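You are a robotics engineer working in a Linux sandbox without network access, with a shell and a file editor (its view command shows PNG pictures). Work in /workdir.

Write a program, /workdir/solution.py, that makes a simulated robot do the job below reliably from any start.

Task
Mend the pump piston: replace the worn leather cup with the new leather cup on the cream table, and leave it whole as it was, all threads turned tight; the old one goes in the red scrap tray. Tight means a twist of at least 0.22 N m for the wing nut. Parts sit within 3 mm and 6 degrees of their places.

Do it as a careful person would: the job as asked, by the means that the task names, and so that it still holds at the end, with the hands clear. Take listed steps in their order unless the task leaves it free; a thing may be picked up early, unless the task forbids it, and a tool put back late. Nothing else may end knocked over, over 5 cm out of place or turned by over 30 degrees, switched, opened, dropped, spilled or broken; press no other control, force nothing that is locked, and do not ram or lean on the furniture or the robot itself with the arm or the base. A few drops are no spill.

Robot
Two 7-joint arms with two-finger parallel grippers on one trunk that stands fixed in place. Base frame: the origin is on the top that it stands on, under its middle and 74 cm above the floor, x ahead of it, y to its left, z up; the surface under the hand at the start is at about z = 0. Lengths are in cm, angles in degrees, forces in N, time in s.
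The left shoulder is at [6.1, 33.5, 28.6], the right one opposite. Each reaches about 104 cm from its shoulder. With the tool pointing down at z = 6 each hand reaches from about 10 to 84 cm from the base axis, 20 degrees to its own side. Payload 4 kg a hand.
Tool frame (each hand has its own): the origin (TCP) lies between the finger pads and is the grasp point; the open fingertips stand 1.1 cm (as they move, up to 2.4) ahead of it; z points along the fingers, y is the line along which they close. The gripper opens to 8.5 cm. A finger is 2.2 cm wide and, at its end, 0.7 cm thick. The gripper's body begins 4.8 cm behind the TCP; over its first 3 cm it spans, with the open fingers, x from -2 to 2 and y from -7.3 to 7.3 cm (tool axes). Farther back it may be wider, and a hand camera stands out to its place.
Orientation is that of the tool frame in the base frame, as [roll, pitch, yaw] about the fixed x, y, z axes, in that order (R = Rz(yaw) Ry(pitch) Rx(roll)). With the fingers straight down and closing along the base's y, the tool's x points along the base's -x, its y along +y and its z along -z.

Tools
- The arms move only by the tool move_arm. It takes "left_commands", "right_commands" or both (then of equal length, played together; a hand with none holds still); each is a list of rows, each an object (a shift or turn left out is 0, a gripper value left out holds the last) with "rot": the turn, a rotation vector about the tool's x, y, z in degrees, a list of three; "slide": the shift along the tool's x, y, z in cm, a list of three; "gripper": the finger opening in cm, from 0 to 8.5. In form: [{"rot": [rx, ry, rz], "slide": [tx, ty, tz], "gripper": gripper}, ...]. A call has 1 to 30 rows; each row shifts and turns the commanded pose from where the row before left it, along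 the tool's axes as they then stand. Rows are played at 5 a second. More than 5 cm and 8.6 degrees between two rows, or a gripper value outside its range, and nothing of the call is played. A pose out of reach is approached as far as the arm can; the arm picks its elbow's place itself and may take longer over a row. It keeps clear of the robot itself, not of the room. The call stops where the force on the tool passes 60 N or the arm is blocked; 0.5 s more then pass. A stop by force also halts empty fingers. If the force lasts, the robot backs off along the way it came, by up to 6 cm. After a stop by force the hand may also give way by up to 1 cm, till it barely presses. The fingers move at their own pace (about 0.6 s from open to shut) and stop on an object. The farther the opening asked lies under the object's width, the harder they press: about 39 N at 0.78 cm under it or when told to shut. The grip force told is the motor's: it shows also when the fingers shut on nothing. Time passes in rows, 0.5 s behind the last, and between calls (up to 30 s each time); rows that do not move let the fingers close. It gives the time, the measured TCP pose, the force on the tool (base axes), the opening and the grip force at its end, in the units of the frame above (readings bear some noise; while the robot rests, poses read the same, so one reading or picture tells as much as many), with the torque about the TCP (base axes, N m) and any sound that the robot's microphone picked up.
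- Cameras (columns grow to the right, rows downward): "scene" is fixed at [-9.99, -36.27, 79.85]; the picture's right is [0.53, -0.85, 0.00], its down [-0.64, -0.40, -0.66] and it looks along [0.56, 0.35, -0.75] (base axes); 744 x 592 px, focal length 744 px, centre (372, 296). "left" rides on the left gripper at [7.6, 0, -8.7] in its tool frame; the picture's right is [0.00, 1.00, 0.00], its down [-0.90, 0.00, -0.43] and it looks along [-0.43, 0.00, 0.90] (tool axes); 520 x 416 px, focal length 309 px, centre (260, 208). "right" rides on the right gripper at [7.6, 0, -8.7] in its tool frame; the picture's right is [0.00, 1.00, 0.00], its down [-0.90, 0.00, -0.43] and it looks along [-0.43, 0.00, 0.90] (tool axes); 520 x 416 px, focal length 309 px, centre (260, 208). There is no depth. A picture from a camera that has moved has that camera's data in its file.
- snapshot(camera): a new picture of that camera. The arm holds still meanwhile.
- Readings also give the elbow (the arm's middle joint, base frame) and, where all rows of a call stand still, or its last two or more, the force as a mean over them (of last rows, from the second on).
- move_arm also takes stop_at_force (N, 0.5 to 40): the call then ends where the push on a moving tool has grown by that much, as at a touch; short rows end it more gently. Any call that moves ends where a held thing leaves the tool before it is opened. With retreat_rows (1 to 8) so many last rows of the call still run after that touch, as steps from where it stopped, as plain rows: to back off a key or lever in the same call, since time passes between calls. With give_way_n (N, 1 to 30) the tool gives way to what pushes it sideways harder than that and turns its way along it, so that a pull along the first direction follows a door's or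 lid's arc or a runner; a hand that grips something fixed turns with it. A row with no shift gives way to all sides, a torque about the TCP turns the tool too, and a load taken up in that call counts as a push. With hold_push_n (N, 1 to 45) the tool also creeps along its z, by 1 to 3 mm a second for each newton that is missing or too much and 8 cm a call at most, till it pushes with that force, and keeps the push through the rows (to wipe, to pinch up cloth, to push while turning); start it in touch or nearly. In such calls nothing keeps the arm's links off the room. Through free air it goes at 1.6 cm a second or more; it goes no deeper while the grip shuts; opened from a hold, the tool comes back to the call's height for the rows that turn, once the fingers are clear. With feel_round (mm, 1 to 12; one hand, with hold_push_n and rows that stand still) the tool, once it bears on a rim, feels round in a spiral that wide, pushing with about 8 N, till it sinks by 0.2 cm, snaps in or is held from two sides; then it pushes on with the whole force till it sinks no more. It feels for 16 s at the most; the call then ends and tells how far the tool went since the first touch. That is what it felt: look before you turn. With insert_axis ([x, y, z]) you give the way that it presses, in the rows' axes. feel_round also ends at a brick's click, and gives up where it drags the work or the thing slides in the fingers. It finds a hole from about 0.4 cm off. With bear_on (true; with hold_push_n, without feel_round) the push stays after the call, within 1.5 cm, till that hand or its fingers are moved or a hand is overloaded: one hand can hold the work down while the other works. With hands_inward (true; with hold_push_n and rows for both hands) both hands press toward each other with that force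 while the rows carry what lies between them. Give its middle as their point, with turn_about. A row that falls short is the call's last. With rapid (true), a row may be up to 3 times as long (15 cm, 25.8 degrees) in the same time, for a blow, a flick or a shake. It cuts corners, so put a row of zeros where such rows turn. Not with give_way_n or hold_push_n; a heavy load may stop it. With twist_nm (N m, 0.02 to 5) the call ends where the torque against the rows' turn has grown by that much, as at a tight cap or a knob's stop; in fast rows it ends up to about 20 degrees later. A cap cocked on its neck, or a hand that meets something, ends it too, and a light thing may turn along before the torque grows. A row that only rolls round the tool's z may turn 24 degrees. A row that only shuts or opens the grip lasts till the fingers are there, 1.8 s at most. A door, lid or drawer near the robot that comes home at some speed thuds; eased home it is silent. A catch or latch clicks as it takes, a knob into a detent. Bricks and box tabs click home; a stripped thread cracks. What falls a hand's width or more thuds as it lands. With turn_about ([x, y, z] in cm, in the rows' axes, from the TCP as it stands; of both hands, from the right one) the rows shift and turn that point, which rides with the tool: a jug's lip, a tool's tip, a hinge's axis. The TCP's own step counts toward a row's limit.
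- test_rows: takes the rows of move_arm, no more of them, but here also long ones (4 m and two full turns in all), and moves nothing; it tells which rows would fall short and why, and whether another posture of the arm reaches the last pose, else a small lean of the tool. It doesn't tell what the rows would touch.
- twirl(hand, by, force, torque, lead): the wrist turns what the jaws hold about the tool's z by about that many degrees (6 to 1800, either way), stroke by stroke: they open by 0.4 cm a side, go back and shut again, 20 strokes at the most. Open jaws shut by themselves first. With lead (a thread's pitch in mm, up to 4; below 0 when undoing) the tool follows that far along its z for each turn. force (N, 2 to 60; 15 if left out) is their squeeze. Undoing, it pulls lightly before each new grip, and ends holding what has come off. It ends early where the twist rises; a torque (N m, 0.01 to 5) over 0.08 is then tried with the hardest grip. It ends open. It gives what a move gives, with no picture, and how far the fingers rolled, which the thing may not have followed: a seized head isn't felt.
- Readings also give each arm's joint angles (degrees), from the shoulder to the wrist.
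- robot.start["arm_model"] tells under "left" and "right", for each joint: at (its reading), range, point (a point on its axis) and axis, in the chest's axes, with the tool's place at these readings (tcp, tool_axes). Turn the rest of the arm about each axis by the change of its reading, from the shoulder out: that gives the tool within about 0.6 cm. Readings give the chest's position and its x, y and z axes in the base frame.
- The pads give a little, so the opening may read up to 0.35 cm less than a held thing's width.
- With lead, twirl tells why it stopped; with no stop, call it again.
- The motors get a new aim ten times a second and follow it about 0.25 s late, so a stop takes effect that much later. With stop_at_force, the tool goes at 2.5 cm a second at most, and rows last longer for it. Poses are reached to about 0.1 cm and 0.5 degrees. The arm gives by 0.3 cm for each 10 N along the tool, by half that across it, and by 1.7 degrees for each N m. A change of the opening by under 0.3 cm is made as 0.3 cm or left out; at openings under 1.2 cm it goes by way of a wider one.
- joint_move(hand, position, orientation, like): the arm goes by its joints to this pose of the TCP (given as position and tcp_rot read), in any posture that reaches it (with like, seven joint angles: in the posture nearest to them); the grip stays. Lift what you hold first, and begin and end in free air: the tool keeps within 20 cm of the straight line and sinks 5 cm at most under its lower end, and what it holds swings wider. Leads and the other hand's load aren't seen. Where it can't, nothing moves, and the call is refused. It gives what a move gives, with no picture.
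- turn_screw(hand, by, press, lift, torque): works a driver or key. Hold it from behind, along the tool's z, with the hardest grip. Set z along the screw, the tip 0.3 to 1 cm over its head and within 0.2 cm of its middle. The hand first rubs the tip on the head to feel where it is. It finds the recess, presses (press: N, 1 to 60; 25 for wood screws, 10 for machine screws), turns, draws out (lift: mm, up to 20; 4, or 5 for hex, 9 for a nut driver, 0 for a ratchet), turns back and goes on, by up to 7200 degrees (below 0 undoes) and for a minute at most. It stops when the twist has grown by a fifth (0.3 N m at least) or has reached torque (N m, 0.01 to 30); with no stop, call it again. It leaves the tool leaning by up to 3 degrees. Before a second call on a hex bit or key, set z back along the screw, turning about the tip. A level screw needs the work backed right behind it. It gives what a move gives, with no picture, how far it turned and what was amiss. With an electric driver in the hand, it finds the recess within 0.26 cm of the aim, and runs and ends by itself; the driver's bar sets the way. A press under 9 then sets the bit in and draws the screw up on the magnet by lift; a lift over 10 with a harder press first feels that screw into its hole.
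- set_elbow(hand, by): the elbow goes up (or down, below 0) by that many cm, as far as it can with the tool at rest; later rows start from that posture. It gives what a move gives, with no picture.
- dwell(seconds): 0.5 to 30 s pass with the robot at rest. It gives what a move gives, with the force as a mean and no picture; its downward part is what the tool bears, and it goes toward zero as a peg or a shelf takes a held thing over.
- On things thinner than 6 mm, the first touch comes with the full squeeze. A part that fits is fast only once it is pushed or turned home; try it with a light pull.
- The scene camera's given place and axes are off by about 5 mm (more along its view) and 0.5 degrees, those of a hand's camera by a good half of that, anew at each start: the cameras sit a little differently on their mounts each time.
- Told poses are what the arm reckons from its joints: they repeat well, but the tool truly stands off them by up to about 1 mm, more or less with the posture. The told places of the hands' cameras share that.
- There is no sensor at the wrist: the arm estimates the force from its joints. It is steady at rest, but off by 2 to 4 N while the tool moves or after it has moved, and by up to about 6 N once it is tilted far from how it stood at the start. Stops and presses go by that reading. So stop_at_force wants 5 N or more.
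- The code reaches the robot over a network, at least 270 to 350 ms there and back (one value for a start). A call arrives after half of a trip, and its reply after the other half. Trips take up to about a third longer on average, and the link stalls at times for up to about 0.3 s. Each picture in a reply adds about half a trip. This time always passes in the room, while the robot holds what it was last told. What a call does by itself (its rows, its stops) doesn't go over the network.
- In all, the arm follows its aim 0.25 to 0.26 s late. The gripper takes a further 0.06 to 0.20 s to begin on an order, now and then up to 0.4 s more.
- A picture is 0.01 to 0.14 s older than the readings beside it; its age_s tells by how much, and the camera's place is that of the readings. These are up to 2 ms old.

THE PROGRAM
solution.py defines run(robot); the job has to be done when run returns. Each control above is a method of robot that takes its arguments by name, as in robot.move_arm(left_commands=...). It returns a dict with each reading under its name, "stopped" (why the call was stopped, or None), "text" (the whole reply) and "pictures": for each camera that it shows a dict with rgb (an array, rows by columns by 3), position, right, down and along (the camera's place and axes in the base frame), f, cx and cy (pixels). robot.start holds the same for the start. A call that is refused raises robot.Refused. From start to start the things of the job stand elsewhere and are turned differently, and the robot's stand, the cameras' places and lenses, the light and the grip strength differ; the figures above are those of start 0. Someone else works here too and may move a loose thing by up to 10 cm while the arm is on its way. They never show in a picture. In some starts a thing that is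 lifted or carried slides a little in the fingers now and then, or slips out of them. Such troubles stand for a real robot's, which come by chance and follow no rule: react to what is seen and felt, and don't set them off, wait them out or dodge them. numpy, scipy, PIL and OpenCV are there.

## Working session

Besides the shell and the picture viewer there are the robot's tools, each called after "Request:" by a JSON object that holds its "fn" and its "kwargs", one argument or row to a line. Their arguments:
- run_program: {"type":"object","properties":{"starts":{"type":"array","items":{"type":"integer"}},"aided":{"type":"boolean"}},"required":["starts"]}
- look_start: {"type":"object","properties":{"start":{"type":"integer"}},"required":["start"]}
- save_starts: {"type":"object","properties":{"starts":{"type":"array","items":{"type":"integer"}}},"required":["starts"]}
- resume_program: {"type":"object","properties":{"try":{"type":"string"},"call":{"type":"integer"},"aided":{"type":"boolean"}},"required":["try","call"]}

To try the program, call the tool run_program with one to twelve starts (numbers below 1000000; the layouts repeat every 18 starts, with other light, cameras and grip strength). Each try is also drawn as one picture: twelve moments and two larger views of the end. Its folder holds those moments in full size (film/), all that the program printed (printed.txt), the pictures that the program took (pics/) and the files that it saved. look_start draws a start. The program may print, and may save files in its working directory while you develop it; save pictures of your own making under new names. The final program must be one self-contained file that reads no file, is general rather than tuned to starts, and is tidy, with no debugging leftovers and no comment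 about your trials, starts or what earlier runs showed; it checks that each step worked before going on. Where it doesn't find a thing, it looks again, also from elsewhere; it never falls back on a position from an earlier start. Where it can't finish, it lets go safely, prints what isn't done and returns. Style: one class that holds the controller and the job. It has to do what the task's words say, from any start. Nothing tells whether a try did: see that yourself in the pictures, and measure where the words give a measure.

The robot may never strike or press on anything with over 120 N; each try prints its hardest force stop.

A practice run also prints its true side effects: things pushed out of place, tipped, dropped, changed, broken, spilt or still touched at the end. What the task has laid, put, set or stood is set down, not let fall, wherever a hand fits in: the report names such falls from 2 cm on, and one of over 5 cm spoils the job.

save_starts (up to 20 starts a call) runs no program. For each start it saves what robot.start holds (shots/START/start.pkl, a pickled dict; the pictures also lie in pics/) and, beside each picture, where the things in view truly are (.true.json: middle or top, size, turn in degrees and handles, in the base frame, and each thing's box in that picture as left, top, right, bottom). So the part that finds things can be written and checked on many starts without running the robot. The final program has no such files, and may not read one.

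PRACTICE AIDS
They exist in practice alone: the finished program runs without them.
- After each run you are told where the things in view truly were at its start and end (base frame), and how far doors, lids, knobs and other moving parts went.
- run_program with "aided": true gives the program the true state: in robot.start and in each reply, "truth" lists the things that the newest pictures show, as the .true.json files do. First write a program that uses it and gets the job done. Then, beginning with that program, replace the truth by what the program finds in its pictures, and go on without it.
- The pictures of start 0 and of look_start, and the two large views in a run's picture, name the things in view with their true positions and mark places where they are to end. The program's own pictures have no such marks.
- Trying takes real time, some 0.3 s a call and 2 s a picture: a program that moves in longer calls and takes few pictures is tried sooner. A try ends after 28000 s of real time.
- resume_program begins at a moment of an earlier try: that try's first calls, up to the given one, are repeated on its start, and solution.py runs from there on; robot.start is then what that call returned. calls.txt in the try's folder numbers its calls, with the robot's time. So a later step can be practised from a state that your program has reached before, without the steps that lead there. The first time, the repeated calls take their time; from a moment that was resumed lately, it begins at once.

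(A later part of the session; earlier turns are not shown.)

```bash
cd /workdir && ls dev runs | head -80 && wc -l dev/sight.py dev/hand.py dev/debug.py && cat dev/sight.py
```

```text
dev:
D.json
D2.json
aided.py
base.py
build.sh
cal.pkl
data.py
debug.py
dims.py
dv.py
fit2.py
fitdims.py
geo.py
hand.py
hand_v1.py
lg.sh
rep.py
sheet.py
sight.py
sight_v1.py
tv.py
vis.py

runs:
002_start0
003_start0
004_start0
005_start0
006_start0
007_start0
008_start0
009_start0
010_start0
011_start10
011_start12
012_start0
012_start1
012_start11
012_start13
012_start2
012_start3
012_start4
012_start5
012_start6
012_start7
012_start8
012_start9
013_start0
013_start1
014_start10
014_start11
014_start12
014_start13
014_start2
014_start3
014_start4
014_start5
014_start6
014_start7
014_start8
014_start9
015_start10
015_start6
016_start11
016_start12
016_start13
016_start14
016_start17
016_start2
016_start3
016_start4
016_start5
016_start7
016_start8
016_start9
  412 dev/sight.py
  669 dev/hand.py
   60 dev/debug.py
 1141 total
"""Mend the pump piston: swap its worn leather cup for the new one.

The right hand does the work. Things are found by their colour and then placed exactly by laying the edges of
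their shapes on the edges in the pictures. Lengths are in cm, angles in degrees, poses are 4x4 matrices.
"""
from contextlib import suppress
from itertools import chain, product
from types import SimpleNamespace

import cv2
import numpy as np
from numpy.linalg import inv, norm
from scipy.ndimage import distance_transform_edt, gaussian_filter, map_coordinates, maximum_filter
from scipy.optimize import minimize
from scipy.spatial import cKDTree
from scipy.spatial.transform import Rotation


# Geometry

def wrap(angle, period=360.0):
    return (angle + period / 2) % period - period / 2


def unit(vector):
    return vector / (norm(vector, axis=-1, keepdims=True) + 1e-12)


def frame(place=(0, 0, 0), turn=(0, 0, 0)):
    """A pose from a place and a rotation vector."""
    pose = np.eye(4)
    pose[:3, :3] = cv2.Rodrigues(np.radians(np.array(turn, float)))[0]
    pose[:3, 3] = place
    return pose


def apply(pose, points):
    return np.asarray(points) @ pose[:3, :3].T + pose[:3, 3]


def about(pivot, move):
    """A move that is given in the pivot's frame, as a move in the base frame."""
    return pivot @ move @ inv(pivot)


def turn_of(pose):
    return Rotation.from_matrix(pose[:3, :3]).as_rotvec(degrees=True)


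def tilt_of(pose):
    return np.degrees(np.arccos(np.clip(pose[2, 2], -1, 1)))


def is_upright(pose):
    return pose[2, 2] > 0.95


def is_level(pose):
    return abs(pose[2, 2]) > 0.95


def lifted(pose, by):
    return frame((0, 0, by)) @ pose


def at_height(pose, z):
    return lifted(pose, z - pose[2, 3])


def yaw_of(pose):
    return np.degrees(np.arctan2(-pose[0, 1], pose[1, 1]))


# Shapes: their edges (points with directions), their round walls and tests for what lies within them

SPACING = 0.25


def within(polygon):
    """A quick test of whether points of a plane lie well within a polygon."""
    polygon, cell = np.array(polygon, float), 0.02
    low = polygon.min(0) - 5 * cell
    mask = np.zeros((np.ptp(polygon, axis=0)[::-1] / cell + 11).astype(int), np.uint8)
    cv2.fillPoly(mask, [np.round((polygon - low) / cell).astype(np.int32)], 1)
    mask = cv2.erode(mask, np.ones((5, 5), np.uint8)).astype(bool)
    return lambda a, b: mask[np.clip(((b - low[1]) / cell).astype(int), 0, mask.shape[0] - 1),
                             np.clip(((a - low[0]) / cell).astype(int), 0, mask.shape[1] - 1)]


def line(start, end):
    way = np.subtract(end, start)
    count = max(1, round(norm(way) / SPACING))
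    return np.hstack([start + np.outer((np.arange(count) + 0.5) / count, way), np.tile(unit(way), (count, 1))])


def circle(radius, z):
    angle = np.linspace(0, 2 * np.pi, round(2 * np.pi * radius / SPACING), endpoint=False)
    c, s = np.cos(angle), np.sin(angle)
    return np.stack([radius * c, radius * s, 0 * c + z, -s, c, 0 * c], 1)


def box(x, y):
    return np.array([(-x, -y), (x, -y), (x, y), (-x, y)]) / 2


def turned(profile):
    """A body of revolution about z, from its (radius, height) profile."""
    inside = within(profile)
    return SimpleNamespace(edges=np.vstack([circle(r, z) for r, z in profile if r > 0]),
                           walls=[(a, b) for a, b in zip(profile, profile[1:]) if b[1] > a[1]],
                           solids=[lambda p: inside(np.hypot(p[..., 0], p[..., 1]), p[..., 2])])


def slab(polygon, low, high, axes=(0, 1, 2)):
    """A polygon in the first two of the axes, drawn out along the third."""
    inside = within(polygon)
    rims = [np.array([(a, b, c) for a, b in polygon])[:, np.argsort(axes)] for c in (low, high)]
    return SimpleNamespace(edges=np.vstack([line(a, b) for rim in rims for a, b in zip(rim, np.roll(rim, 1, 0))]),
                           walls=[],
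                           solids=[lambda p: inside(p[..., axes[0]], p[..., axes[1]])
                                   & (p[..., axes[2]] > low + 0.04) & (p[..., axes[2]] < high - 0.04)])


def raised(shape, z):
    return SimpleNamespace(edges=shape.edges + (0, 0, z, 0, 0, 0),
                           walls=[np.add(wall, (0, z)) for wall in shape.walls],
                           solids=[lambda p, solid=solid: solid(p - (0, 0, z)) for solid in shape.solids])


def joined(*shapes):
    return SimpleNamespace(edges=np.vstack([shape.edges for shape in shapes]),
                           walls=[wall for shape in shapes for wall in shape.walls],
                           solids=[solid for shape in shapes for solid in shape.solids])


CUP_SHAPE = turned([(0.67, 0), (2.67, 0), (2.8, 1.6), (2.5, 1.6), (2.4, 0.38), (0.67, 0.38)])
FOLLOWER_SHAPE = turned([(0.65, 0), (2.19, 0), (2.19, 0.35), (1.19, 0.35), (1.19, 2.38), (0.65, 2.38)])
HUB = turned([(0.64, 0), (1.04, 0), (1.04, 1.07), (0.64, 1.07)])
WING = np.array([(0.85, 0.28), (2.28, 0.65), (2.65, 1.5), (2.3, 2.08), (1.64, 2.02), (0.85, 1.32)])
NUT_SHAPE = joined(HUB, *(slab(WING * (side, 1), -0.25, 0.25, (0, 2, 1)) for side in (1, -1)))
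HEXAGON = 0.7 * np.array([(np.sin(a), np.cos(a)) for a in np.arange(6) * np.pi / 3])
PLATE_TOP, ROD_TOP, TRAY_FLOOR = 1.0, 10.6, 0.4
BARE_PISTON = joined(slab(box(11.65, 8.05), 0, PLATE_TOP),
                     *(slab(HEXAGON + bolt, PLATE_TOP, 1.12) for bolt in box(9.48, 5.85)),
                     raised(CUP_SHAPE, 4.2), turned([(0, 4.6), (2.24, 4.6), (2.24, 6.8), (0, 6.8)]),
                     turned([(0, 6.8), (0.52, 6.8), (0.52, ROD_TOP), (0, ROD_TOP)]))
WHOLE_PISTON = joined(BARE_PISTON, raised(CUP_SHAPE, 6.8), raised(FOLLOWER_SHAPE, 7.2), raised(HUB, 9.6))
TRAY_SHAPE = joined(slab(box(14, 11), 2.35, 2.4), slab(box(13.4, 10.4), 0, 0.05))


# Colours, from a picture's tint: red and blue against green and the lightness, all relative to the table,
# and the local contrast

def is_table(red, blue, light, detail):
    return (red > -0.08) & (red < 0.16) & (blue > -0.16) & (blue < 0.06) & (light > -0.7)


def is_green(red, blue, light, detail):
    return (red < -0.14) & (light < -0.3)


def is_red(red, blue, light, detail):
    return (red > 0.6) & (blue > -0.15)


def is_tan(red, blue, light, detail):
    return (red > 0.2) & (red < 0.75) & (blue < -0.05) & (red + blue > -0.22)


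def is_black(red, blue, light, detail):
    return (abs(red) < 0.25) & (light < -0.7)


def is_brass(red, blue, light, detail):
    return (blue < -0.25) & (red + blue < -0.12)


def is_steel(red, blue, light, detail):
    return (abs(red) < 0.16) & (blue > 0.03 + light / 6) & (detail > 0.25)


# The things of the job. rests are the ways a thing can lie, as (tilt, spin about its own axis); standing, it looks
# the same after each period of turning. share is the least part of it that shows its colour. seat is the height of
# its foot on the piston. The jaws come at it open by wide and shut to squeeze, with their tips so high over its foot.

def thing(name, shape, colour, radius, middle, period=0, rests=((0, 0),), share=0.5, **handling):
    return SimpleNamespace(name=name, shape=shape, colour=colour, radius=radius, middle=np.array([0, 0, middle]),
                           period=period, share=share, **handling,
                           rests=[frame(turn=(tilt, 0, 0)) @ frame(turn=(0, 0, spin)) for tilt, spin in rests])


CUP = dict(radius=2.8, middle=0.9, rests=((0, 0), (180, 0)), seat=6.8, wide=7.6, squeeze=4.8, tips=0.18)
PISTON = thing('piston', WHOLE_PISTON, is_green, 6.5, 1.0, period=180, share=0.3)
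TRAY = thing('scrap tray', TRAY_SHAPE, is_red, 7.0, 1.2, period=180)
NEW_CUP = thing('new cup', CUP_SHAPE, is_tan, **CUP)
WORN_CUP = thing('worn cup', CUP_SHAPE, is_black, **CUP)
FOLLOWER = thing('follower', FOLLOWER_SHAPE, is_brass, 2.2, 0.6, rests=((0, 0), (116, 0), (180, 0)),
                 seat=7.2, wide=5.0, squeeze=0.0, tips=1.37)
NUT = thing('wing nut', NUT_SHAPE, is_steel, 2.65, 1.3, period=180, share=0.4,
            rests=((0, 0), (129, 0), (180, 0), (90, 22), (90, -22)), seat=9.6, wide=4.5, squeeze=0.0, tips=0.24)
THINGS = (PISTON, TRAY, NEW_CUP, WORN_CUP, FOLLOWER, NUT)
THREAD_PITCH = 0.175


def middle_of(item, pose):
    return apply(pose, item.middle)


def shift_of(item, pose, other):
    return norm(middle_of(item, pose) - middle_of(item, other))


def foot_of(item, pose):
    """The height of a thing's lowest point."""
    return apply(pose, item.shape.edges[:, :3])[:, 2].min()


def resting(item, rest, yaw, place):
    """The pose of a thing that lies in the given way, turned by yaw, with its middle over a place on a surface."""
    pose = frame(turn=(0, 0, yaw)) @ rest
    return frame(np.subtract(place, (*middle_of(item, pose)[:2], foot_of(item, pose)))) @ pose


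# Pictures

CELL = 0.5
GRID = np.stack(np.meshgrid(np.arange(-10, 90, CELL), np.arange(-75, 55, CELL), indexing='ij'), -1)
RAY_STEPS = 0.1 * 1.13 ** np.arange(42)
FIT_STEPS = np.array([0.1, 0.1, 0.1, 2, 2, 2, 0.06, 0.06, 0.06, 0.1, 0.1, 0.1])


def fingertips(gap):
    """How far the fingertips stand ahead of the TCP."""
    return np.interp(gap, (0, 2.1, 4, 5.6, 7, 8.5), (2.4, 2.38, 2.25, 2.0, 1.65, 1.1))


def to_pixels(view, local):
    return view.centre + view.f * local[..., :2] / np.maximum(local[..., 2:], 1e-3)


def project(view, points):
    return to_pixels(view, apply(inv(view.pose), points))


def on_level(view, pixel, z):
    ray = view.pose[:3, :3] @ (*(pixel - view.centre) / view.f, 1)
    return view.pose[:3, 3] + ray * (z - view.pose[2, 3]) / min(ray[2], -1e-3)


def on_grid(view, layer, z):
    """A layer of a picture as a map of the level z, with 0 where the picture does not show it."""
    pixels = project(view, np.dstack([GRID, np.full(GRID.shape[:2], z)])).clip(-9, 9999).astype(np.float32)
    return cv2.remap(layer.astype(np.float32) * view.clear, pixels, None, cv2.INTER_LINEAR)


def edge_field(rgb, blur):
    """Edge strength (0 to 1, by the local contrast) and doubled edge direction, as two layers."""
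    image = cv2.GaussianBlur(np.log(rgb.astype(np.float32) + 20), (0, 0), blur)
    gx, gy = (cv2.Scharr(image, cv2.CV_32F, *order, scale=1 / 32) for order in ((1, 0), (0, 1)))
    field = np.stack([(gx * gx - gy * gy).sum(2), (2 * gx * gy).sum(2)])
    size = np.sqrt(np.hypot(*field))
    local = cv2.GaussianBlur(cv2.dilate(size, np.ones((5, 5), np.uint8)), (0, 0), 1.5)
    return field / ((size + 1e-6) * (local + 0.03 / blur))


def camera_pose(picture):
    return np.vstack([np.column_stack([picture[key] for key in ('right', 'down', 'along', 'position')]), (0, 0, 0, 1)])


def make_view(picture, mount=np.eye(4), tool=None, gap=None):
    """A picture made ready for searching. mount corrects the camera's pose; the tool's fingers are masked out."""
    rgb, pose = picture['rgb'], camera_pose(picture)
    blur = np.clip(0.12 * picture['f'] / pose[2, 3], 1.3, 2.2)
    view = SimpleNamespace(pose=pose @ mount, f=picture['f'], centre=np.array([picture['cx'], picture['cy']]) - 0.5,
                           clear=np.ones(rgb.shape[:2], np.uint8),
                           fields={'fine': edge_field(rgb, 0.8), 'coarse': edge_field(rgb, blur)})
    if tool is not None:
        inner, tip = gap / 2 - 0.12, fingertips(gap)
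        pad = [(inner, tip), (inner + 0.95, tip), (inner + 1.9, tip - 3.2), (inner, tip - 3.8)]
        links = [(inner, tip - 3.2), (inner + 4, tip - 3.4), (8.5, -4), (8.5, -6), (inner, -6)]
        palm = [(-inner, -4.7), (inner, -4.7), (0, -6)]
        for side, (half, corners) in product((1, -1), ((1.15, pad), (1.6, links), (2.0, palm))):
            points = apply(tool, [(x, side * y, z) for x in (half, -half) for y, z in corners])
            cv2.fillConvexPoly(view.clear, cv2.convexHull(np.round(project(view, points)).astype(np.int32)), 0)
    red, green, blue = cv2.split(cv2.GaussianBlur(np.log(cv2.medianBlur(rgb, 3).astype(np.float32) + 8), (0, 0), 0.8))
    tint = np.stack([red - green, blue - green, (red + green + blue) / 3])
    shown = (on_grid(view, view.clear, 0) > 0.99) & (norm(GRID - (35, -10), axis=2) < 35)
    table = np.array([on_grid(view, layer, 0)[shown] if shown.sum() > 50 else layer[view.clear > 0] for layer in tint])
    table = table[:, table[2] >= np.percentile(table[2], 30)]
    detail = cv2.morphologyEx(tint[2], cv2.MORPH_GRADIENT, np.ones((9, 9), np.uint8))
    view.tint = np.concatenate([tint - np.median(table, axis=1)[:, None, None], [detail]])
    return view


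def hidden(points, eye, bodies):
    """Which of the points one of the (shape, pose) bodies hides from the eye."""
    way = points[:, None] + unit(eye - points)[:, None] * RAY_STEPS[:, None]
    covered = np.zeros(len(points), bool)
    for shape, pose in bodies:
        local = apply(inv(pose), way)
        for solid in shape.solids:
            covered |= solid(local).any(1)
    return covered


def strokes(view, edges, pose):
    """Where edges lie in a picture, and their directions there in pixels for each cm."""
    local = inv(view.pose) @ pose
    pixels = to_pixels(view, apply(local, edges[:, :3]))
    return pixels, (to_pixels(view, apply(local, edges[:, :3] + 0.02 * edges[:, 3:])) - pixels) / 0.02


def outline(view, shape, pose, others=()):
    """The edges of a shape that a view shows, with weights. They sum to 1, or less where much of it is covered."""
    eye, edges = view.pose[:3, 3], [shape.edges]
    x, y, z = apply(inv(pose), eye)
    for (r0, z0), (r1, z1) in shape.walls:
        reach = (r0 + (r1 - r0) * (z - z0) / (z1 - z0)) / (np.hypot(x, y) + 1e-6)
        for side in (1, -1) if abs(reach) < 1 else ():
            angle = np.arctan2(y, x) + side * np.arccos(reach)
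            edges.append(line(*((r * np.cos(angle), r * np.sin(angle), h) for r, h in ((r0, z0), (r1, z1)))))
    edges = np.vstack(edges)
    edges = edges[~hidden(apply(pose, edges[:, :3]), eye, [(shape, pose)])]
    pixels, directions = strokes(view, edges, pose)
    lengths = norm(directions, axis=1) + 1e-9
    scale = np.percentile(lengths, 85)
    cells = np.unique(pixels // (SPACING * scale) @ (1, 1e4), return_inverse=True)[1]
    weights = lengths / np.maximum(np.bincount(cells, lengths)[cells], scale)  # edges that coincide count once
    shown = map_coordinates(view.clear, pixels.T[::-1], order=0) > 0
    shown &= ~hidden(apply(pose, edges[:, :3]), eye, others)
    return edges[shown], weights[shown] / max(weights[shown].sum(), 0.7 * weights.sum())


def match(view, field, seen, pose, shifts=np.zeros((1, 2))):
    """How well an outline lies on a picture's edges, for each shift in pixels: about 0.5 for the right thing."""
    edges, weights = seen
    pixels, directions = strokes(view, edges, pose)
    u, v = unit(directions).T
    normals = np.stack([v * v - u * u, -2 * u * v]) * weights
    where = pixels.T[::-1, None] + shifts.T[::-1, :, None]
    return sum(map_coordinates(layer, where, order=1) @ normal for layer, normal in zip(view.fields[field], normals))


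def fit(views, shape, pose, spread, pivot=None, others=(), starts=((0,),)):
    """Move a shape till its edges lie on those of the views.

    spread tells how far it may be off, along and about the pivot's axes; six more values free the camera's mount.
    starts are moves to begin from. Gives the pose, how well it matches, and the correction of the mount.
    """
    pivot = frame(pose[:3, 3]) if pivot is None else pivot
    spread = np.pad(np.array(spread, float), (0, 12 - len(spread)))
    free = spread > 0

    def arrange(steps):
        move = np.zeros(12)
        move[free] = steps * FIT_STEPS[free]
        return about(pivot, frame(move[:3], move[3:6])) @ pose, frame(move[6:9], move[9:])

    def quality(steps, field):
        placed, mount = arrange(steps)
        return np.mean([match(view, field, seen, about(view.pose, inv(mount)) @ placed)
                        for view, seen in zip(views, outlines)])

    def cost(steps, field):
        return 0.02 * np.sum((steps * FIT_STEPS[free] / spread[free]) ** 2) - 10 * quality(steps, field)

    outlines, results = [outline(view, shape, pose, others) for view in views], []
    for steps in sorted(np.array(starts) / FIT_STEPS[free], key=lambda start: cost(start, 'coarse'))[:4]:
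        for field in ('coarse', 'fine'):
            outlines = [outline(view, shape, arrange(steps)[0], others) for view in views]
            steps = minimize(cost, steps, (field,), 'BFGS', options=dict(eps=0.02, gtol=0.02, maxiter=50)).x
        results.append((cost(steps, 'fine'), quality(steps, 'fine'), *arrange(steps)))
    _, score, placed, mount = min(results, key=lambda result: result[0])
    return placed, score, mount


def coloured(view, item, pose, others=()):
    """The share of a thing's patch in the picture that has the thing's colour."""
    edges = outline(view, item.shape, pose, others)[0]
    if len(edges) < 20:
        return 0.0
    hull = cv2.convexHull(project(view, apply(pose, edges[:, :3])).astype(np.int32))
    patch = (cv2.fillConvexPoly(np.zeros_like(view.clear), hull, 1) & view.clear) > 0
    return item.colour(*view.tint[:, patch]).sum() / (patch.sum() + 1)


def blobs(view, item, count):
    """Places where the picture has a blob of the thing's colour and size, the clearest first."""
    mask = on_grid(view, item.colour(*view.tint), item.middle[2])
    size = item.radius / CELL
    response = gaussian_filter(mask, 0.5 * size) - gaussian_filter(mask, 1.2 * size)
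    peaks = (response == maximum_filter(response, int(1.5 * size))) & (response > 0.04)
    return GRID[peaks][np.argsort(-response[peaks])][:count]


def identify(view, item, place, others=()):
    """The pose in which a thing that rests near a place fits the picture best, and how well."""
    middle, guesses = np.add(place, item.middle), []
    reach = 0.6 * item.radius * view.f / norm(middle - view.pose[:3, 3])
    span = np.arange(-reach, reach, max(2.0, reach / 10))
    shifts = np.array(list(product(span, span)))
    for rest in item.rests:
        period = item.period if is_level(rest) else 360
        for yaw in range(0, period or 1, 6 if is_level(rest) else 12):
            pose = resting(item, rest, yaw, place)
            scores = match(view, 'coarse', outline(view, item.shape, pose, others), pose, shifts)
            for best in np.argsort(-scores)[:1 if period else 4]:
                shift = on_level(view, project(view, middle) + shifts[best], middle[2]) - middle
                guesses.append((scores[best], frame(shift) @ pose, (1, 1, 0, 0, 0, 15 if period else 0)))
    guesses.sort(key=lambda guess: -guess[0])
    fits = [fit([view], item.shape, pose, spread, others=others)[:2] for _, pose, spread in guesses[:4]]
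    return max(fits, key=lambda found: found[1])
```

```bash
cd /workdir && sed -n 1,420p dev/hand.py
```

```text
# The hand

SHOULDER = np.array([6.1, -33.5, 28.6])
WRIST = (0, 0, -31)
HIGH, CLEAR = 31.0, 16.5  # heights of the TCP: over all that stands on the table, and over the piston
HOVER = 3.5  # so far over its grasp the fingers pass over a part
OFF_ROD = ROD_TOP + 1.7
FAR_LEAN, BACK_LEAN, FORTH_LEAN = 15, -40, 70
ROUND_WINGS = 6.4  # the opening at which the fingers pass round the nut's wings
SEEN, SURE = 0.35, 0.45
TRIES = 8


def require(condition, trouble):
    if not condition:
        raise RuntimeError(trouble)


def tool_pose(readings, hand):
    turn = Rotation.from_euler('xyz', readings[f'{hand}_tcp_rot'], degrees=True)
    return frame(readings[f'{hand}_position'], turn.as_rotvec(degrees=True))


def pointing(place, yaw, lean=0):
    """A tool pose with the fingers down, or leaned toward the camera's side."""
    return frame(place, (0, 0, yaw)) @ frame(turn=(0, 180 + lean, 0))


def easy_yaw(pose):
    """The yaw at which the last joint stands near its middle at this place; the camera is then on the far side."""
    x, y, _ = pose[:3, 3] - SHOULDER
    return np.degrees(np.arctan2(y, x)) - 180


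def above(pose, height, twist=0, lean=0):
    return pointing((*pose[:2, 3], height), easy_yaw(pose) + twist, lean)


def overlooking(pose):
    """A tool pose that shows a thing from high above."""
    way = (pose[:3, 3] - SHOULDER) * (1, 1, 0)
    return frame(-unit(way) * np.clip(norm(way) - 60, 0, 15)) @ above(pose, HIGH, lean=FAR_LEAN)


def glide(start, goal, step, turn=0):
    """Poses on the straight way from start to goal; turn is the part of the turning that goes about the vertical."""
    way, lean = goal[:3, 3] - start[:3, 3], turn_of(inv(start) @ frame(turn=(0, 0, -turn)) @ goal)
    count = int(max(norm(way) / step, (abs(turn) + norm(lean)) / 8.4)) + 1
    return [about(frame(start[:3, 3]), frame(way * part, (0, 0, turn * part))) @ start @ frame(turn=lean * part)
            for part in np.linspace(0, 1, count + 1)]


def rows_along(poses, gap=None):
    moves = [inv(a) @ b for a, b in zip(poses, poses[1:])]
    rows = [{'slide': move[:3, 3].tolist(), 'rot': turn_of(move).tolist()} for move in moves] + [{}]
    if gap is not None:
        rows[0]['gripper'] = gap
    return rows


def hand_points(gap):
    """Points on the outside of the fingers, the gripper, its camera and the wrist, in the tool's frame."""
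    tip, inner = fingertips(gap), gap / 2
    finger = [(1.1, inner + 0.8, tip), (1.4, inner + 2.2, tip - 3.3), (2, 6.1 + 0.14 * gap, -4.8), (2.5, 6, -9),
              (3.4, 3.4, -13), (3.4, 3.4, -36)]
    body = [(2, 0, -4.8), (3.8, 0, -8), (4.7, 0, -14), (4.7, 0, -36)]
    camera = [(6, 1.6, -7), (9.3, 1.6, -7.5), (9.3, 1.6, -11), (8, 4.7, -15)]
    ridges = [np.multiply(ridge, (x, y, 1)) for ridge, sides in ((finger, (1, -1)), (body, (1, -1)), (camera, (1,)))
              for x in sides for y in (1, -1)]
    return np.vstack([line(a, b)[::3, :3] for ridge in ridges for a, b in zip(ridge, ridge[1:])])


def grasp(item, pose, yaw, lean=0):
    """The tool pose that takes a part by its middle, with the fingertips just clear of what it stands on."""
    tool = pointing((0, 0, 0), yaw, lean)
    across, along = tool[:3, 0], tool[:3, 2]
    point = middle_of(item, pose) + 0.8 * across * across[2]
    tips = foot_of(item, pose) + (item.tips if is_upright(pose) else 0.2) + 1.1 * abs(across[2])
    return frame(point + along * ((tips - point[2]) / along[2] - fingertips(item.squeeze + 0.4))) @ tool


def grasp_yaws(item, pose):
    """The yaws at which the jaws close squarely on a part. On its side, the first has the camera over its top."""
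    if not is_level(pose):
        return np.degrees(np.arctan2(pose[1, 2], pose[0, 2])) + np.array([180, 0])
    if item.period:
        return yaw_of(pose) + np.array([0, 180]) + (0 if is_upright(pose) else 90)
    return np.arange(0, 360, 15)


def opening(item, pose):
    return item.wide if is_upright(pose) else 2 * item.radius + 2


def grasps(item, pose, lean=0):
    """The ways to take a part, each as a list of one tool pose."""
    return [[grasp(item, pose, yaw, lean)] for yaw in grasp_yaws(item, pose)]


def swings(item, pose):
    """The ways to right a fallen part, each as the tool's poses where it is taken and where it is let go."""
    ways = []
    for tool, in grasps(item, pose, BACK_LEAN)[:None if is_level(pose) else 1]:
        pivot = frame(middle_of(item, pose) - tool[:3, 3]) @ tool
        swing = about(pivot, frame(turn=(0, min(tilt_of(pose) - 10, FORTH_LEAN - BACK_LEAN), 0)))
        ways.append([tool, lifted(swing @ tool, 0.3 + foot_of(item, pose) - foot_of(item, swing @ pose))])
    return ways


class PistonMender:
    """Moves the robot, keeps track of where things are, and does the job step by step.

    Each step checks its own work and raises RuntimeError at a setback; it is then begun again with a fresh look.
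    """

    def __init__(self, robot):
        self.robot = robot
        self.readings = robot.start
        self.tool = tool_pose(robot.start, 'right')
        self.camera = inv(self.tool) @ camera_pose(robot.start['pictures']['right'])
        self.mount = np.eye(4)
        self.places = {}
        self.table_votes = np.zeros(GRID.shape[:2])
        self.held = None
        self.in_hand = None
        self.lay_as = None
        self.bumps = 0

    @property
    def gap(self):
        return self.readings['right_finger_gap']

    @property
    def twist(self):
        return self.readings['right_moment'][2]

    @property
    def rod(self):
        return frame(self.places[PISTON.name][:3, 3])

    # Moving

    def play(self, rows, hand='right', **options):
        """Play rows; tells whether they ran to their end."""
        for first in range(0, len(rows), 30):
            self.readings = self.robot.move_arm(**{f'{hand}_commands': rows[first:first + 30]}, **options)
            self.tool = tool_pose(self.readings, 'right')
            if self.readings['stopped']:
                return False
        return True

    def jaws(self, gap):
        self.play([{'gripper': gap}])

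    def go(self, goal, step=4.0, gap=None, **options):
        """Move in a straight line, turning the way round that keeps the last joint within its range."""
        joint = self.readings['right_joint angles'][6]
        yaw = easy_yaw(self.tool) + joint + wrap(yaw_of(self.tool) - easy_yaw(self.tool) - joint)
        turn = easy_yaw(goal) + wrap(yaw_of(goal) - easy_yaw(goal)) - yaw
        return self.play(rows_along(glide(self.tool, goal, step, turn), gap), **options)

    def creep(self, goal, force, step=0.5):
        """Go to a pose slowly; tells whether it got there without a touch."""
        return self.go(goal, step, stop_at_force=force)

    def is_at(self, goal, within_cm):
        return norm(self.tool[:3, 3] - goal[:3, 3]) < within_cm

    def settle(self, goal, within_cm=0.1):
        """Go to a pose and make up for what the arm falls short."""
        for _ in range(3):
            if not self.creep(goal, 12) or self.is_at(goal, within_cm):
                break
        require(self.is_at(goal, 0.5), 'the hand cannot get to its place')

    def travel(self, goal, gap=None):
        """Go to a pose through the air: rise, cross over and sink, unless it is close by."""
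        height, legs = max(self.tool[2, 3], goal[2, 3], CLEAR), []
        if norm(goal[:2, 3] - self.tool[:2, 3]) > 2.5 or norm(turn_of(inv(goal) @ self.tool)) > 22:
            legs = [(at_height(end, height), fingers) for end, fingers in ((self.tool, None), (goal, gap))
                    if end[2, 3] < height - 0.5]
        for leg, fingers in [*legs, (goal, gap)]:
            if not self.go(leg, gap=fingers):
                self.play([{}] * 3)
                self.require_hold()
                self.bumps += 1
                raise RuntimeError('something is in the way of the hand')

    def rater(self, gap, besides=None):
        """A function that rates a list of tool poses by the room round the hand and by the strain on the arm."""
        points, clutter, things = hand_points(gap), self.clutter_distances(), self.known_things(besides)

        def rate(tool):
            hand = apply(tool, points)
            room = min(things.query(hand, distance_upper_bound=4)[0].min(), 3,
                       map_coordinates(clutter, ((hand[hand[:, 2] < 24, :2] - GRID[0, 0]) / CELL).T, order=1).min() + 1)
            twist = abs(wrap(yaw_of(tool) - easy_yaw(tool)))
            stretch = abs(norm(apply(tool, WRIST) - SHOULDER) - 52)
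            return (room - twist / 100 - max(0, twist - 140) / 5 - max(0, stretch - 12) / 2
                    - abs(wrap(yaw_of(tool) - yaw_of(self.tool))) / 400)
        return lambda tools: min(map(rate, tools))

    # Seeing

    def look(self):
        picture = self.robot.snapshot(camera='right')['pictures']['right']
        self.tool = camera_pose(picture) @ inv(self.camera)
        view = make_view(picture, self.mount, self.tool, self.gap)
        if self.tool[2, 3] > HIGH - 3:
            self.table_votes += on_grid(view, np.where(is_table(*view.tint), 1.0, -0.8), 0)
        return view

    def vote(self, place, radius, votes):
        self.table_votes[norm(GRID - place[:2], axis=2) < radius] = votes

    def note(self, item, pose):
        """Remember where a thing is; what the pictures show round it is then no unknown clutter."""
        self.places[item.name] = pose
        self.vote(middle_of(item, pose), 1.3 * item.radius + 1.5, 20)

    def clutter_distances(self):
        """A map of how far it is to anything unknown that stands on the table, or to the table's edge."""
        return CELL * distance_transform_edt(gaussian_filter(1.0 * (self.table_votes > 0), 1.5) > 0.5)

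    def known_things(self, besides=None):
        return cKDTree(np.vstack([apply(self.places[item.name], item.shape.edges[:, :3]) for item in THINGS
                                  if item.name in self.places and item is not besides]))

    def floor_at(self, place):
        for item, size, height in ((TRAY, (6.7, 5.2), TRAY_FLOOR), (PISTON, (5.8, 4.0), PLATE_TOP)):
            if item.name in self.places and all(abs(apply(inv(self.places[item.name]), (*place[:2], 0))[:2]) < size):
                return height
        return 0.0

    def free_spots(self):
        """Places on the open table, the best first: near the piston and in easy reach."""
        spots = np.dstack([GRID, np.zeros(GRID.shape[:2])])[::4, ::4].reshape(-1, 3)
        room = np.minimum(self.clutter_distances()[::4, ::4].ravel(), self.known_things().query(spots)[0])
        worth = (np.minimum(room, 9) - abs(norm(spots - self.rod[:3, 3], axis=1) - 15) / 5
                 - abs(norm(spots[:, :2] - SHOULDER[:2], axis=1) - 44) / 12)
        return spots[np.argsort(-worth)]

    def find(self, view, item):
        """Look for a thing on the table in one picture, first where it was last seen. Gives its pose, or None."""
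        others = [(WHOLE_PISTON, self.places[PISTON.name])] if item is not PISTON else []
        if self.held:
            others.append((self.held.shape, self.tool @ self.in_hand))
        last = [middle_of(item, self.places[item.name])[:2]] if item.name in self.places else []
        found, best = None, SEEN
        for place in [*last, *blobs(view, item, 5)]:
            if (self.table_votes[norm(GRID - place, axis=2) < item.radius + 5] < 0).mean() > 0.65:
                continue
            floor = 0.0 if item is PISTON or item is TRAY else self.floor_at(place)
            pose, score = identify(view, item, (*place, floor), others)
            if score > best and coloured(view, item, pose, others) > item.share:
                found, best = pose, score
            if best > SURE:
                break
        return found

    def other_views(self):
        """Pictures of the whole table, one by one: the scene camera's, then the hand's from many sides."""
        yield make_view(self.robot.snapshot(camera='scene')['pictures']['scene'])
        centre = self.rod if PISTON.name in self.places else frame((38, -8, 0))
        for x, y in ((0, 0), (16, 0), (0, -18), (-10, 0), (0, 16)):
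            for twist in (120, 0, -120):
                self.travel(above(frame((x, y, 0)) @ centre, HIGH, twist))
                yield self.look()

    def search(self, item, views=()):
        """Find a thing in the pictures at hand, or else look for it everywhere."""
        self.places.pop(item.name, None)
        for view in chain(views, self.other_views()):
            pose = self.find(view, item)
            if pose is not None:
                self.places[item.name] = pose
                return
        raise RuntimeError(f'the {item.name} is nowhere to be seen')

    def locate(self, item, closer=lambda pose: []):
        """Come down over a thing look by look, till it lies still where it is expected. Gives its pose.

        closer gives the tool poses to look from, after the one high above the thing.
        """
        level = 1
        for _ in range(3 * TRIES):
            if item.name not in self.places:
                self.search(item)
                level = 0
            expected = self.places[item.name]
            stances = [overlooking(expected), *closer(expected)]
            level = min(level, len(stances) - 1)
            self.travel(stances[level])
            pose = self.find(self.look(), item)
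            if pose is None:
                if level == 0:
                    del self.places[item.name]
                level = max(level - 1, 0)
                continue
            self.note(item, pose)
            if shift_of(item, pose, expected) < stances[level][2, 3] / 20:
                level += 1
            if level == len(stances):
                return pose
        raise RuntimeError(f'the {item.name} cannot be made out')

    def on_rod(self, item):
        """Look at the piston from above. Gives the part's pose if it is the topmost on the rod, else None."""
        others = [(BARE_PISTON, self.places[PISTON.name])]
        rises = np.arange(0, ROD_TOP - item.seat + 0.2, 0.2)
        starts = list(product(rises, range(0, 180, 6))) if item.period else rises[:, None]
        for twist in (0, 70):
            self.travel(above(self.rod, CLEAR + 1, twist), item.wide)
            view = self.look()
            pose, score, _ = fit([view], item.shape, at_height(self.rod, item.seat), (0, 0, 3, 0, 0, 2 * item.period),
                                 others=others, starts=starts)
            if score > SEEN - 0.05 and coloured(view, item, pose, others) > item.share:
                return pose
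        return None

    def measure_grip(self):
        """Measure how the held part sits between the fingers; tells whether it was seen there."""
        self.require_hold()
        item, view = self.held, self.look()
        squash = np.diag([1, self.gap / (2 * item.radius) if item.squeeze else 1, 1, 1])
        starts = product(np.arange(-0.9, 1, 0.15), (0,), np.arange(-0.6, 0.7, 0.3), range(-15, 16, 5),
                         *([range(-40, 41, 10)] if item.period else []))
        pose, score, _ = fit([view], item.shape, self.tool @ squash @ self.in_hand,
                             (0.2, 0.1, 0.1, 0, 1.5, 15 if item.period else 0),
                             self.tool @ frame(middle_of(item, self.in_hand)), starts=list(starts))
        if score > SEEN - 0.05:
            self.in_hand = inv(self.tool @ squash) @ pose
        return score > SEEN - 0.05

    # Handling loose parts

    def held_foot(self):
        return foot_of(self.held, self.tool @ self.in_hand)

    def is_empty(self):
        return self.held is None or self.gap < self.held.squeeze + 0.2

    def require_hold(self):
        if self.held and self.is_empty():
            raise RuntimeError(f'the {self.held.name} is not between the fingers')

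    def grip(self, item, pose):
        self.jaws(item.squeeze)
        self.held, self.lay_as, self.in_hand = item, pose, inv(self.tool) @ pose
        self.in_hand[1, 3] -= middle_of(item, self.in_hand)[1]
        self.places.pop(item.name, None)
        self.require_hold()

    def forget_hold(self):
        if self.held:
            self.places[self.held.name] = self.tool @ self.in_hand
        self.held = None

    def release(self):
        self.forget_hold()
        self.jaws(min(8.5, self.gap + 1.6))

    def pick(self, item, ways):
        """Take a part from the table in the best of the ways for its pose. Gives that way."""
        def best(pose):
            return max(ways(item, pose), key=self.rater(opening(item, pose), item))

        def closer(pose):
            upright = grasp(item, pose, yaw_of(best(pose)[0]))
            return [at_height(upright, CLEAR), lifted(upright, HOVER if is_level(pose) else 2 * item.radius)]

        self.jaws(item.wide)
        pose = self.locate(item, closer)
        way = best(pose)
        if not is_upright(pose) or norm(turn_of(inv(way[0]) @ self.tool)) > 5:
            self.travel(lifted(way[0], 2 * item.radius), opening(item, pose))
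        self.creep(way[0], 8)
        require(self.is_at(way[0], 0.5), f'the fingers cannot get round the {item.name}')
        seen = self.find(self.look(), item)
        require(seen is None or shift_of(item, seen, pose) < 0.6, f'the {item.name} has moved')
        self.grip(item, pose)
        self.go(lifted(self.tool, 2), 1.0)
        return way

    def set_down(self, tool):
        """Lower the held part till it touches, let go and look at it."""
        item = self.held
        self.creep(lifted(tool, 0.7), 10)
        self.creep(lifted(tool, -0.6), 6, 0.15)
        self.require_hold()
        if not self.is_at(tool, 1.0):
            self.vote(tool[:3, 3], 4, -20)
            raise RuntimeError(f'something is in the way under the {item.name}')
        self.release()
        self.go(at_height(self.tool, 11))
        seen = self.find(self.look(), item)
        require(seen is not None, f'the {item.name} is not seen where it was laid')
        self.note(item, seen)

    def lay_as_planned(self, pose):
        self.travel(lifted(pose, 4) @ inv(self.in_hand))
        self.measure_grip()
        self.set_down(pose @ inv(self.in_hand))

    def lay(self, place):
        """Set the held part down at a place, lying as it did before."""
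        rate = self.rater(self.gap + 1.6)
        poses = [resting(self.held, self.lay_as, yaw, place) for yaw in range(0, 360, 15)]
        self.lay_as_planned(max(poses, key=lambda pose: rate([pose @ inv(self.in_hand)])))

    def stand_up(self):
        """Right the held part: lay it where there is room, take it with the hand leaned back and swing it over."""
        item, rate = self.held, self.rater(8.5)
        poses = [resting(item, self.lay_as, yaw, spot)
                 for spot in self.free_spots()[:120:3] for yaw in range(0, 360, 20)]
        self.lay_as_planned(max(poses, key=lambda pose: min(rate([pose @ inv(self.in_hand)]) + 1,
                                                            rate(swings(item, pose)[0]))))
        taken, let_go = self.pick(item, swings)
```

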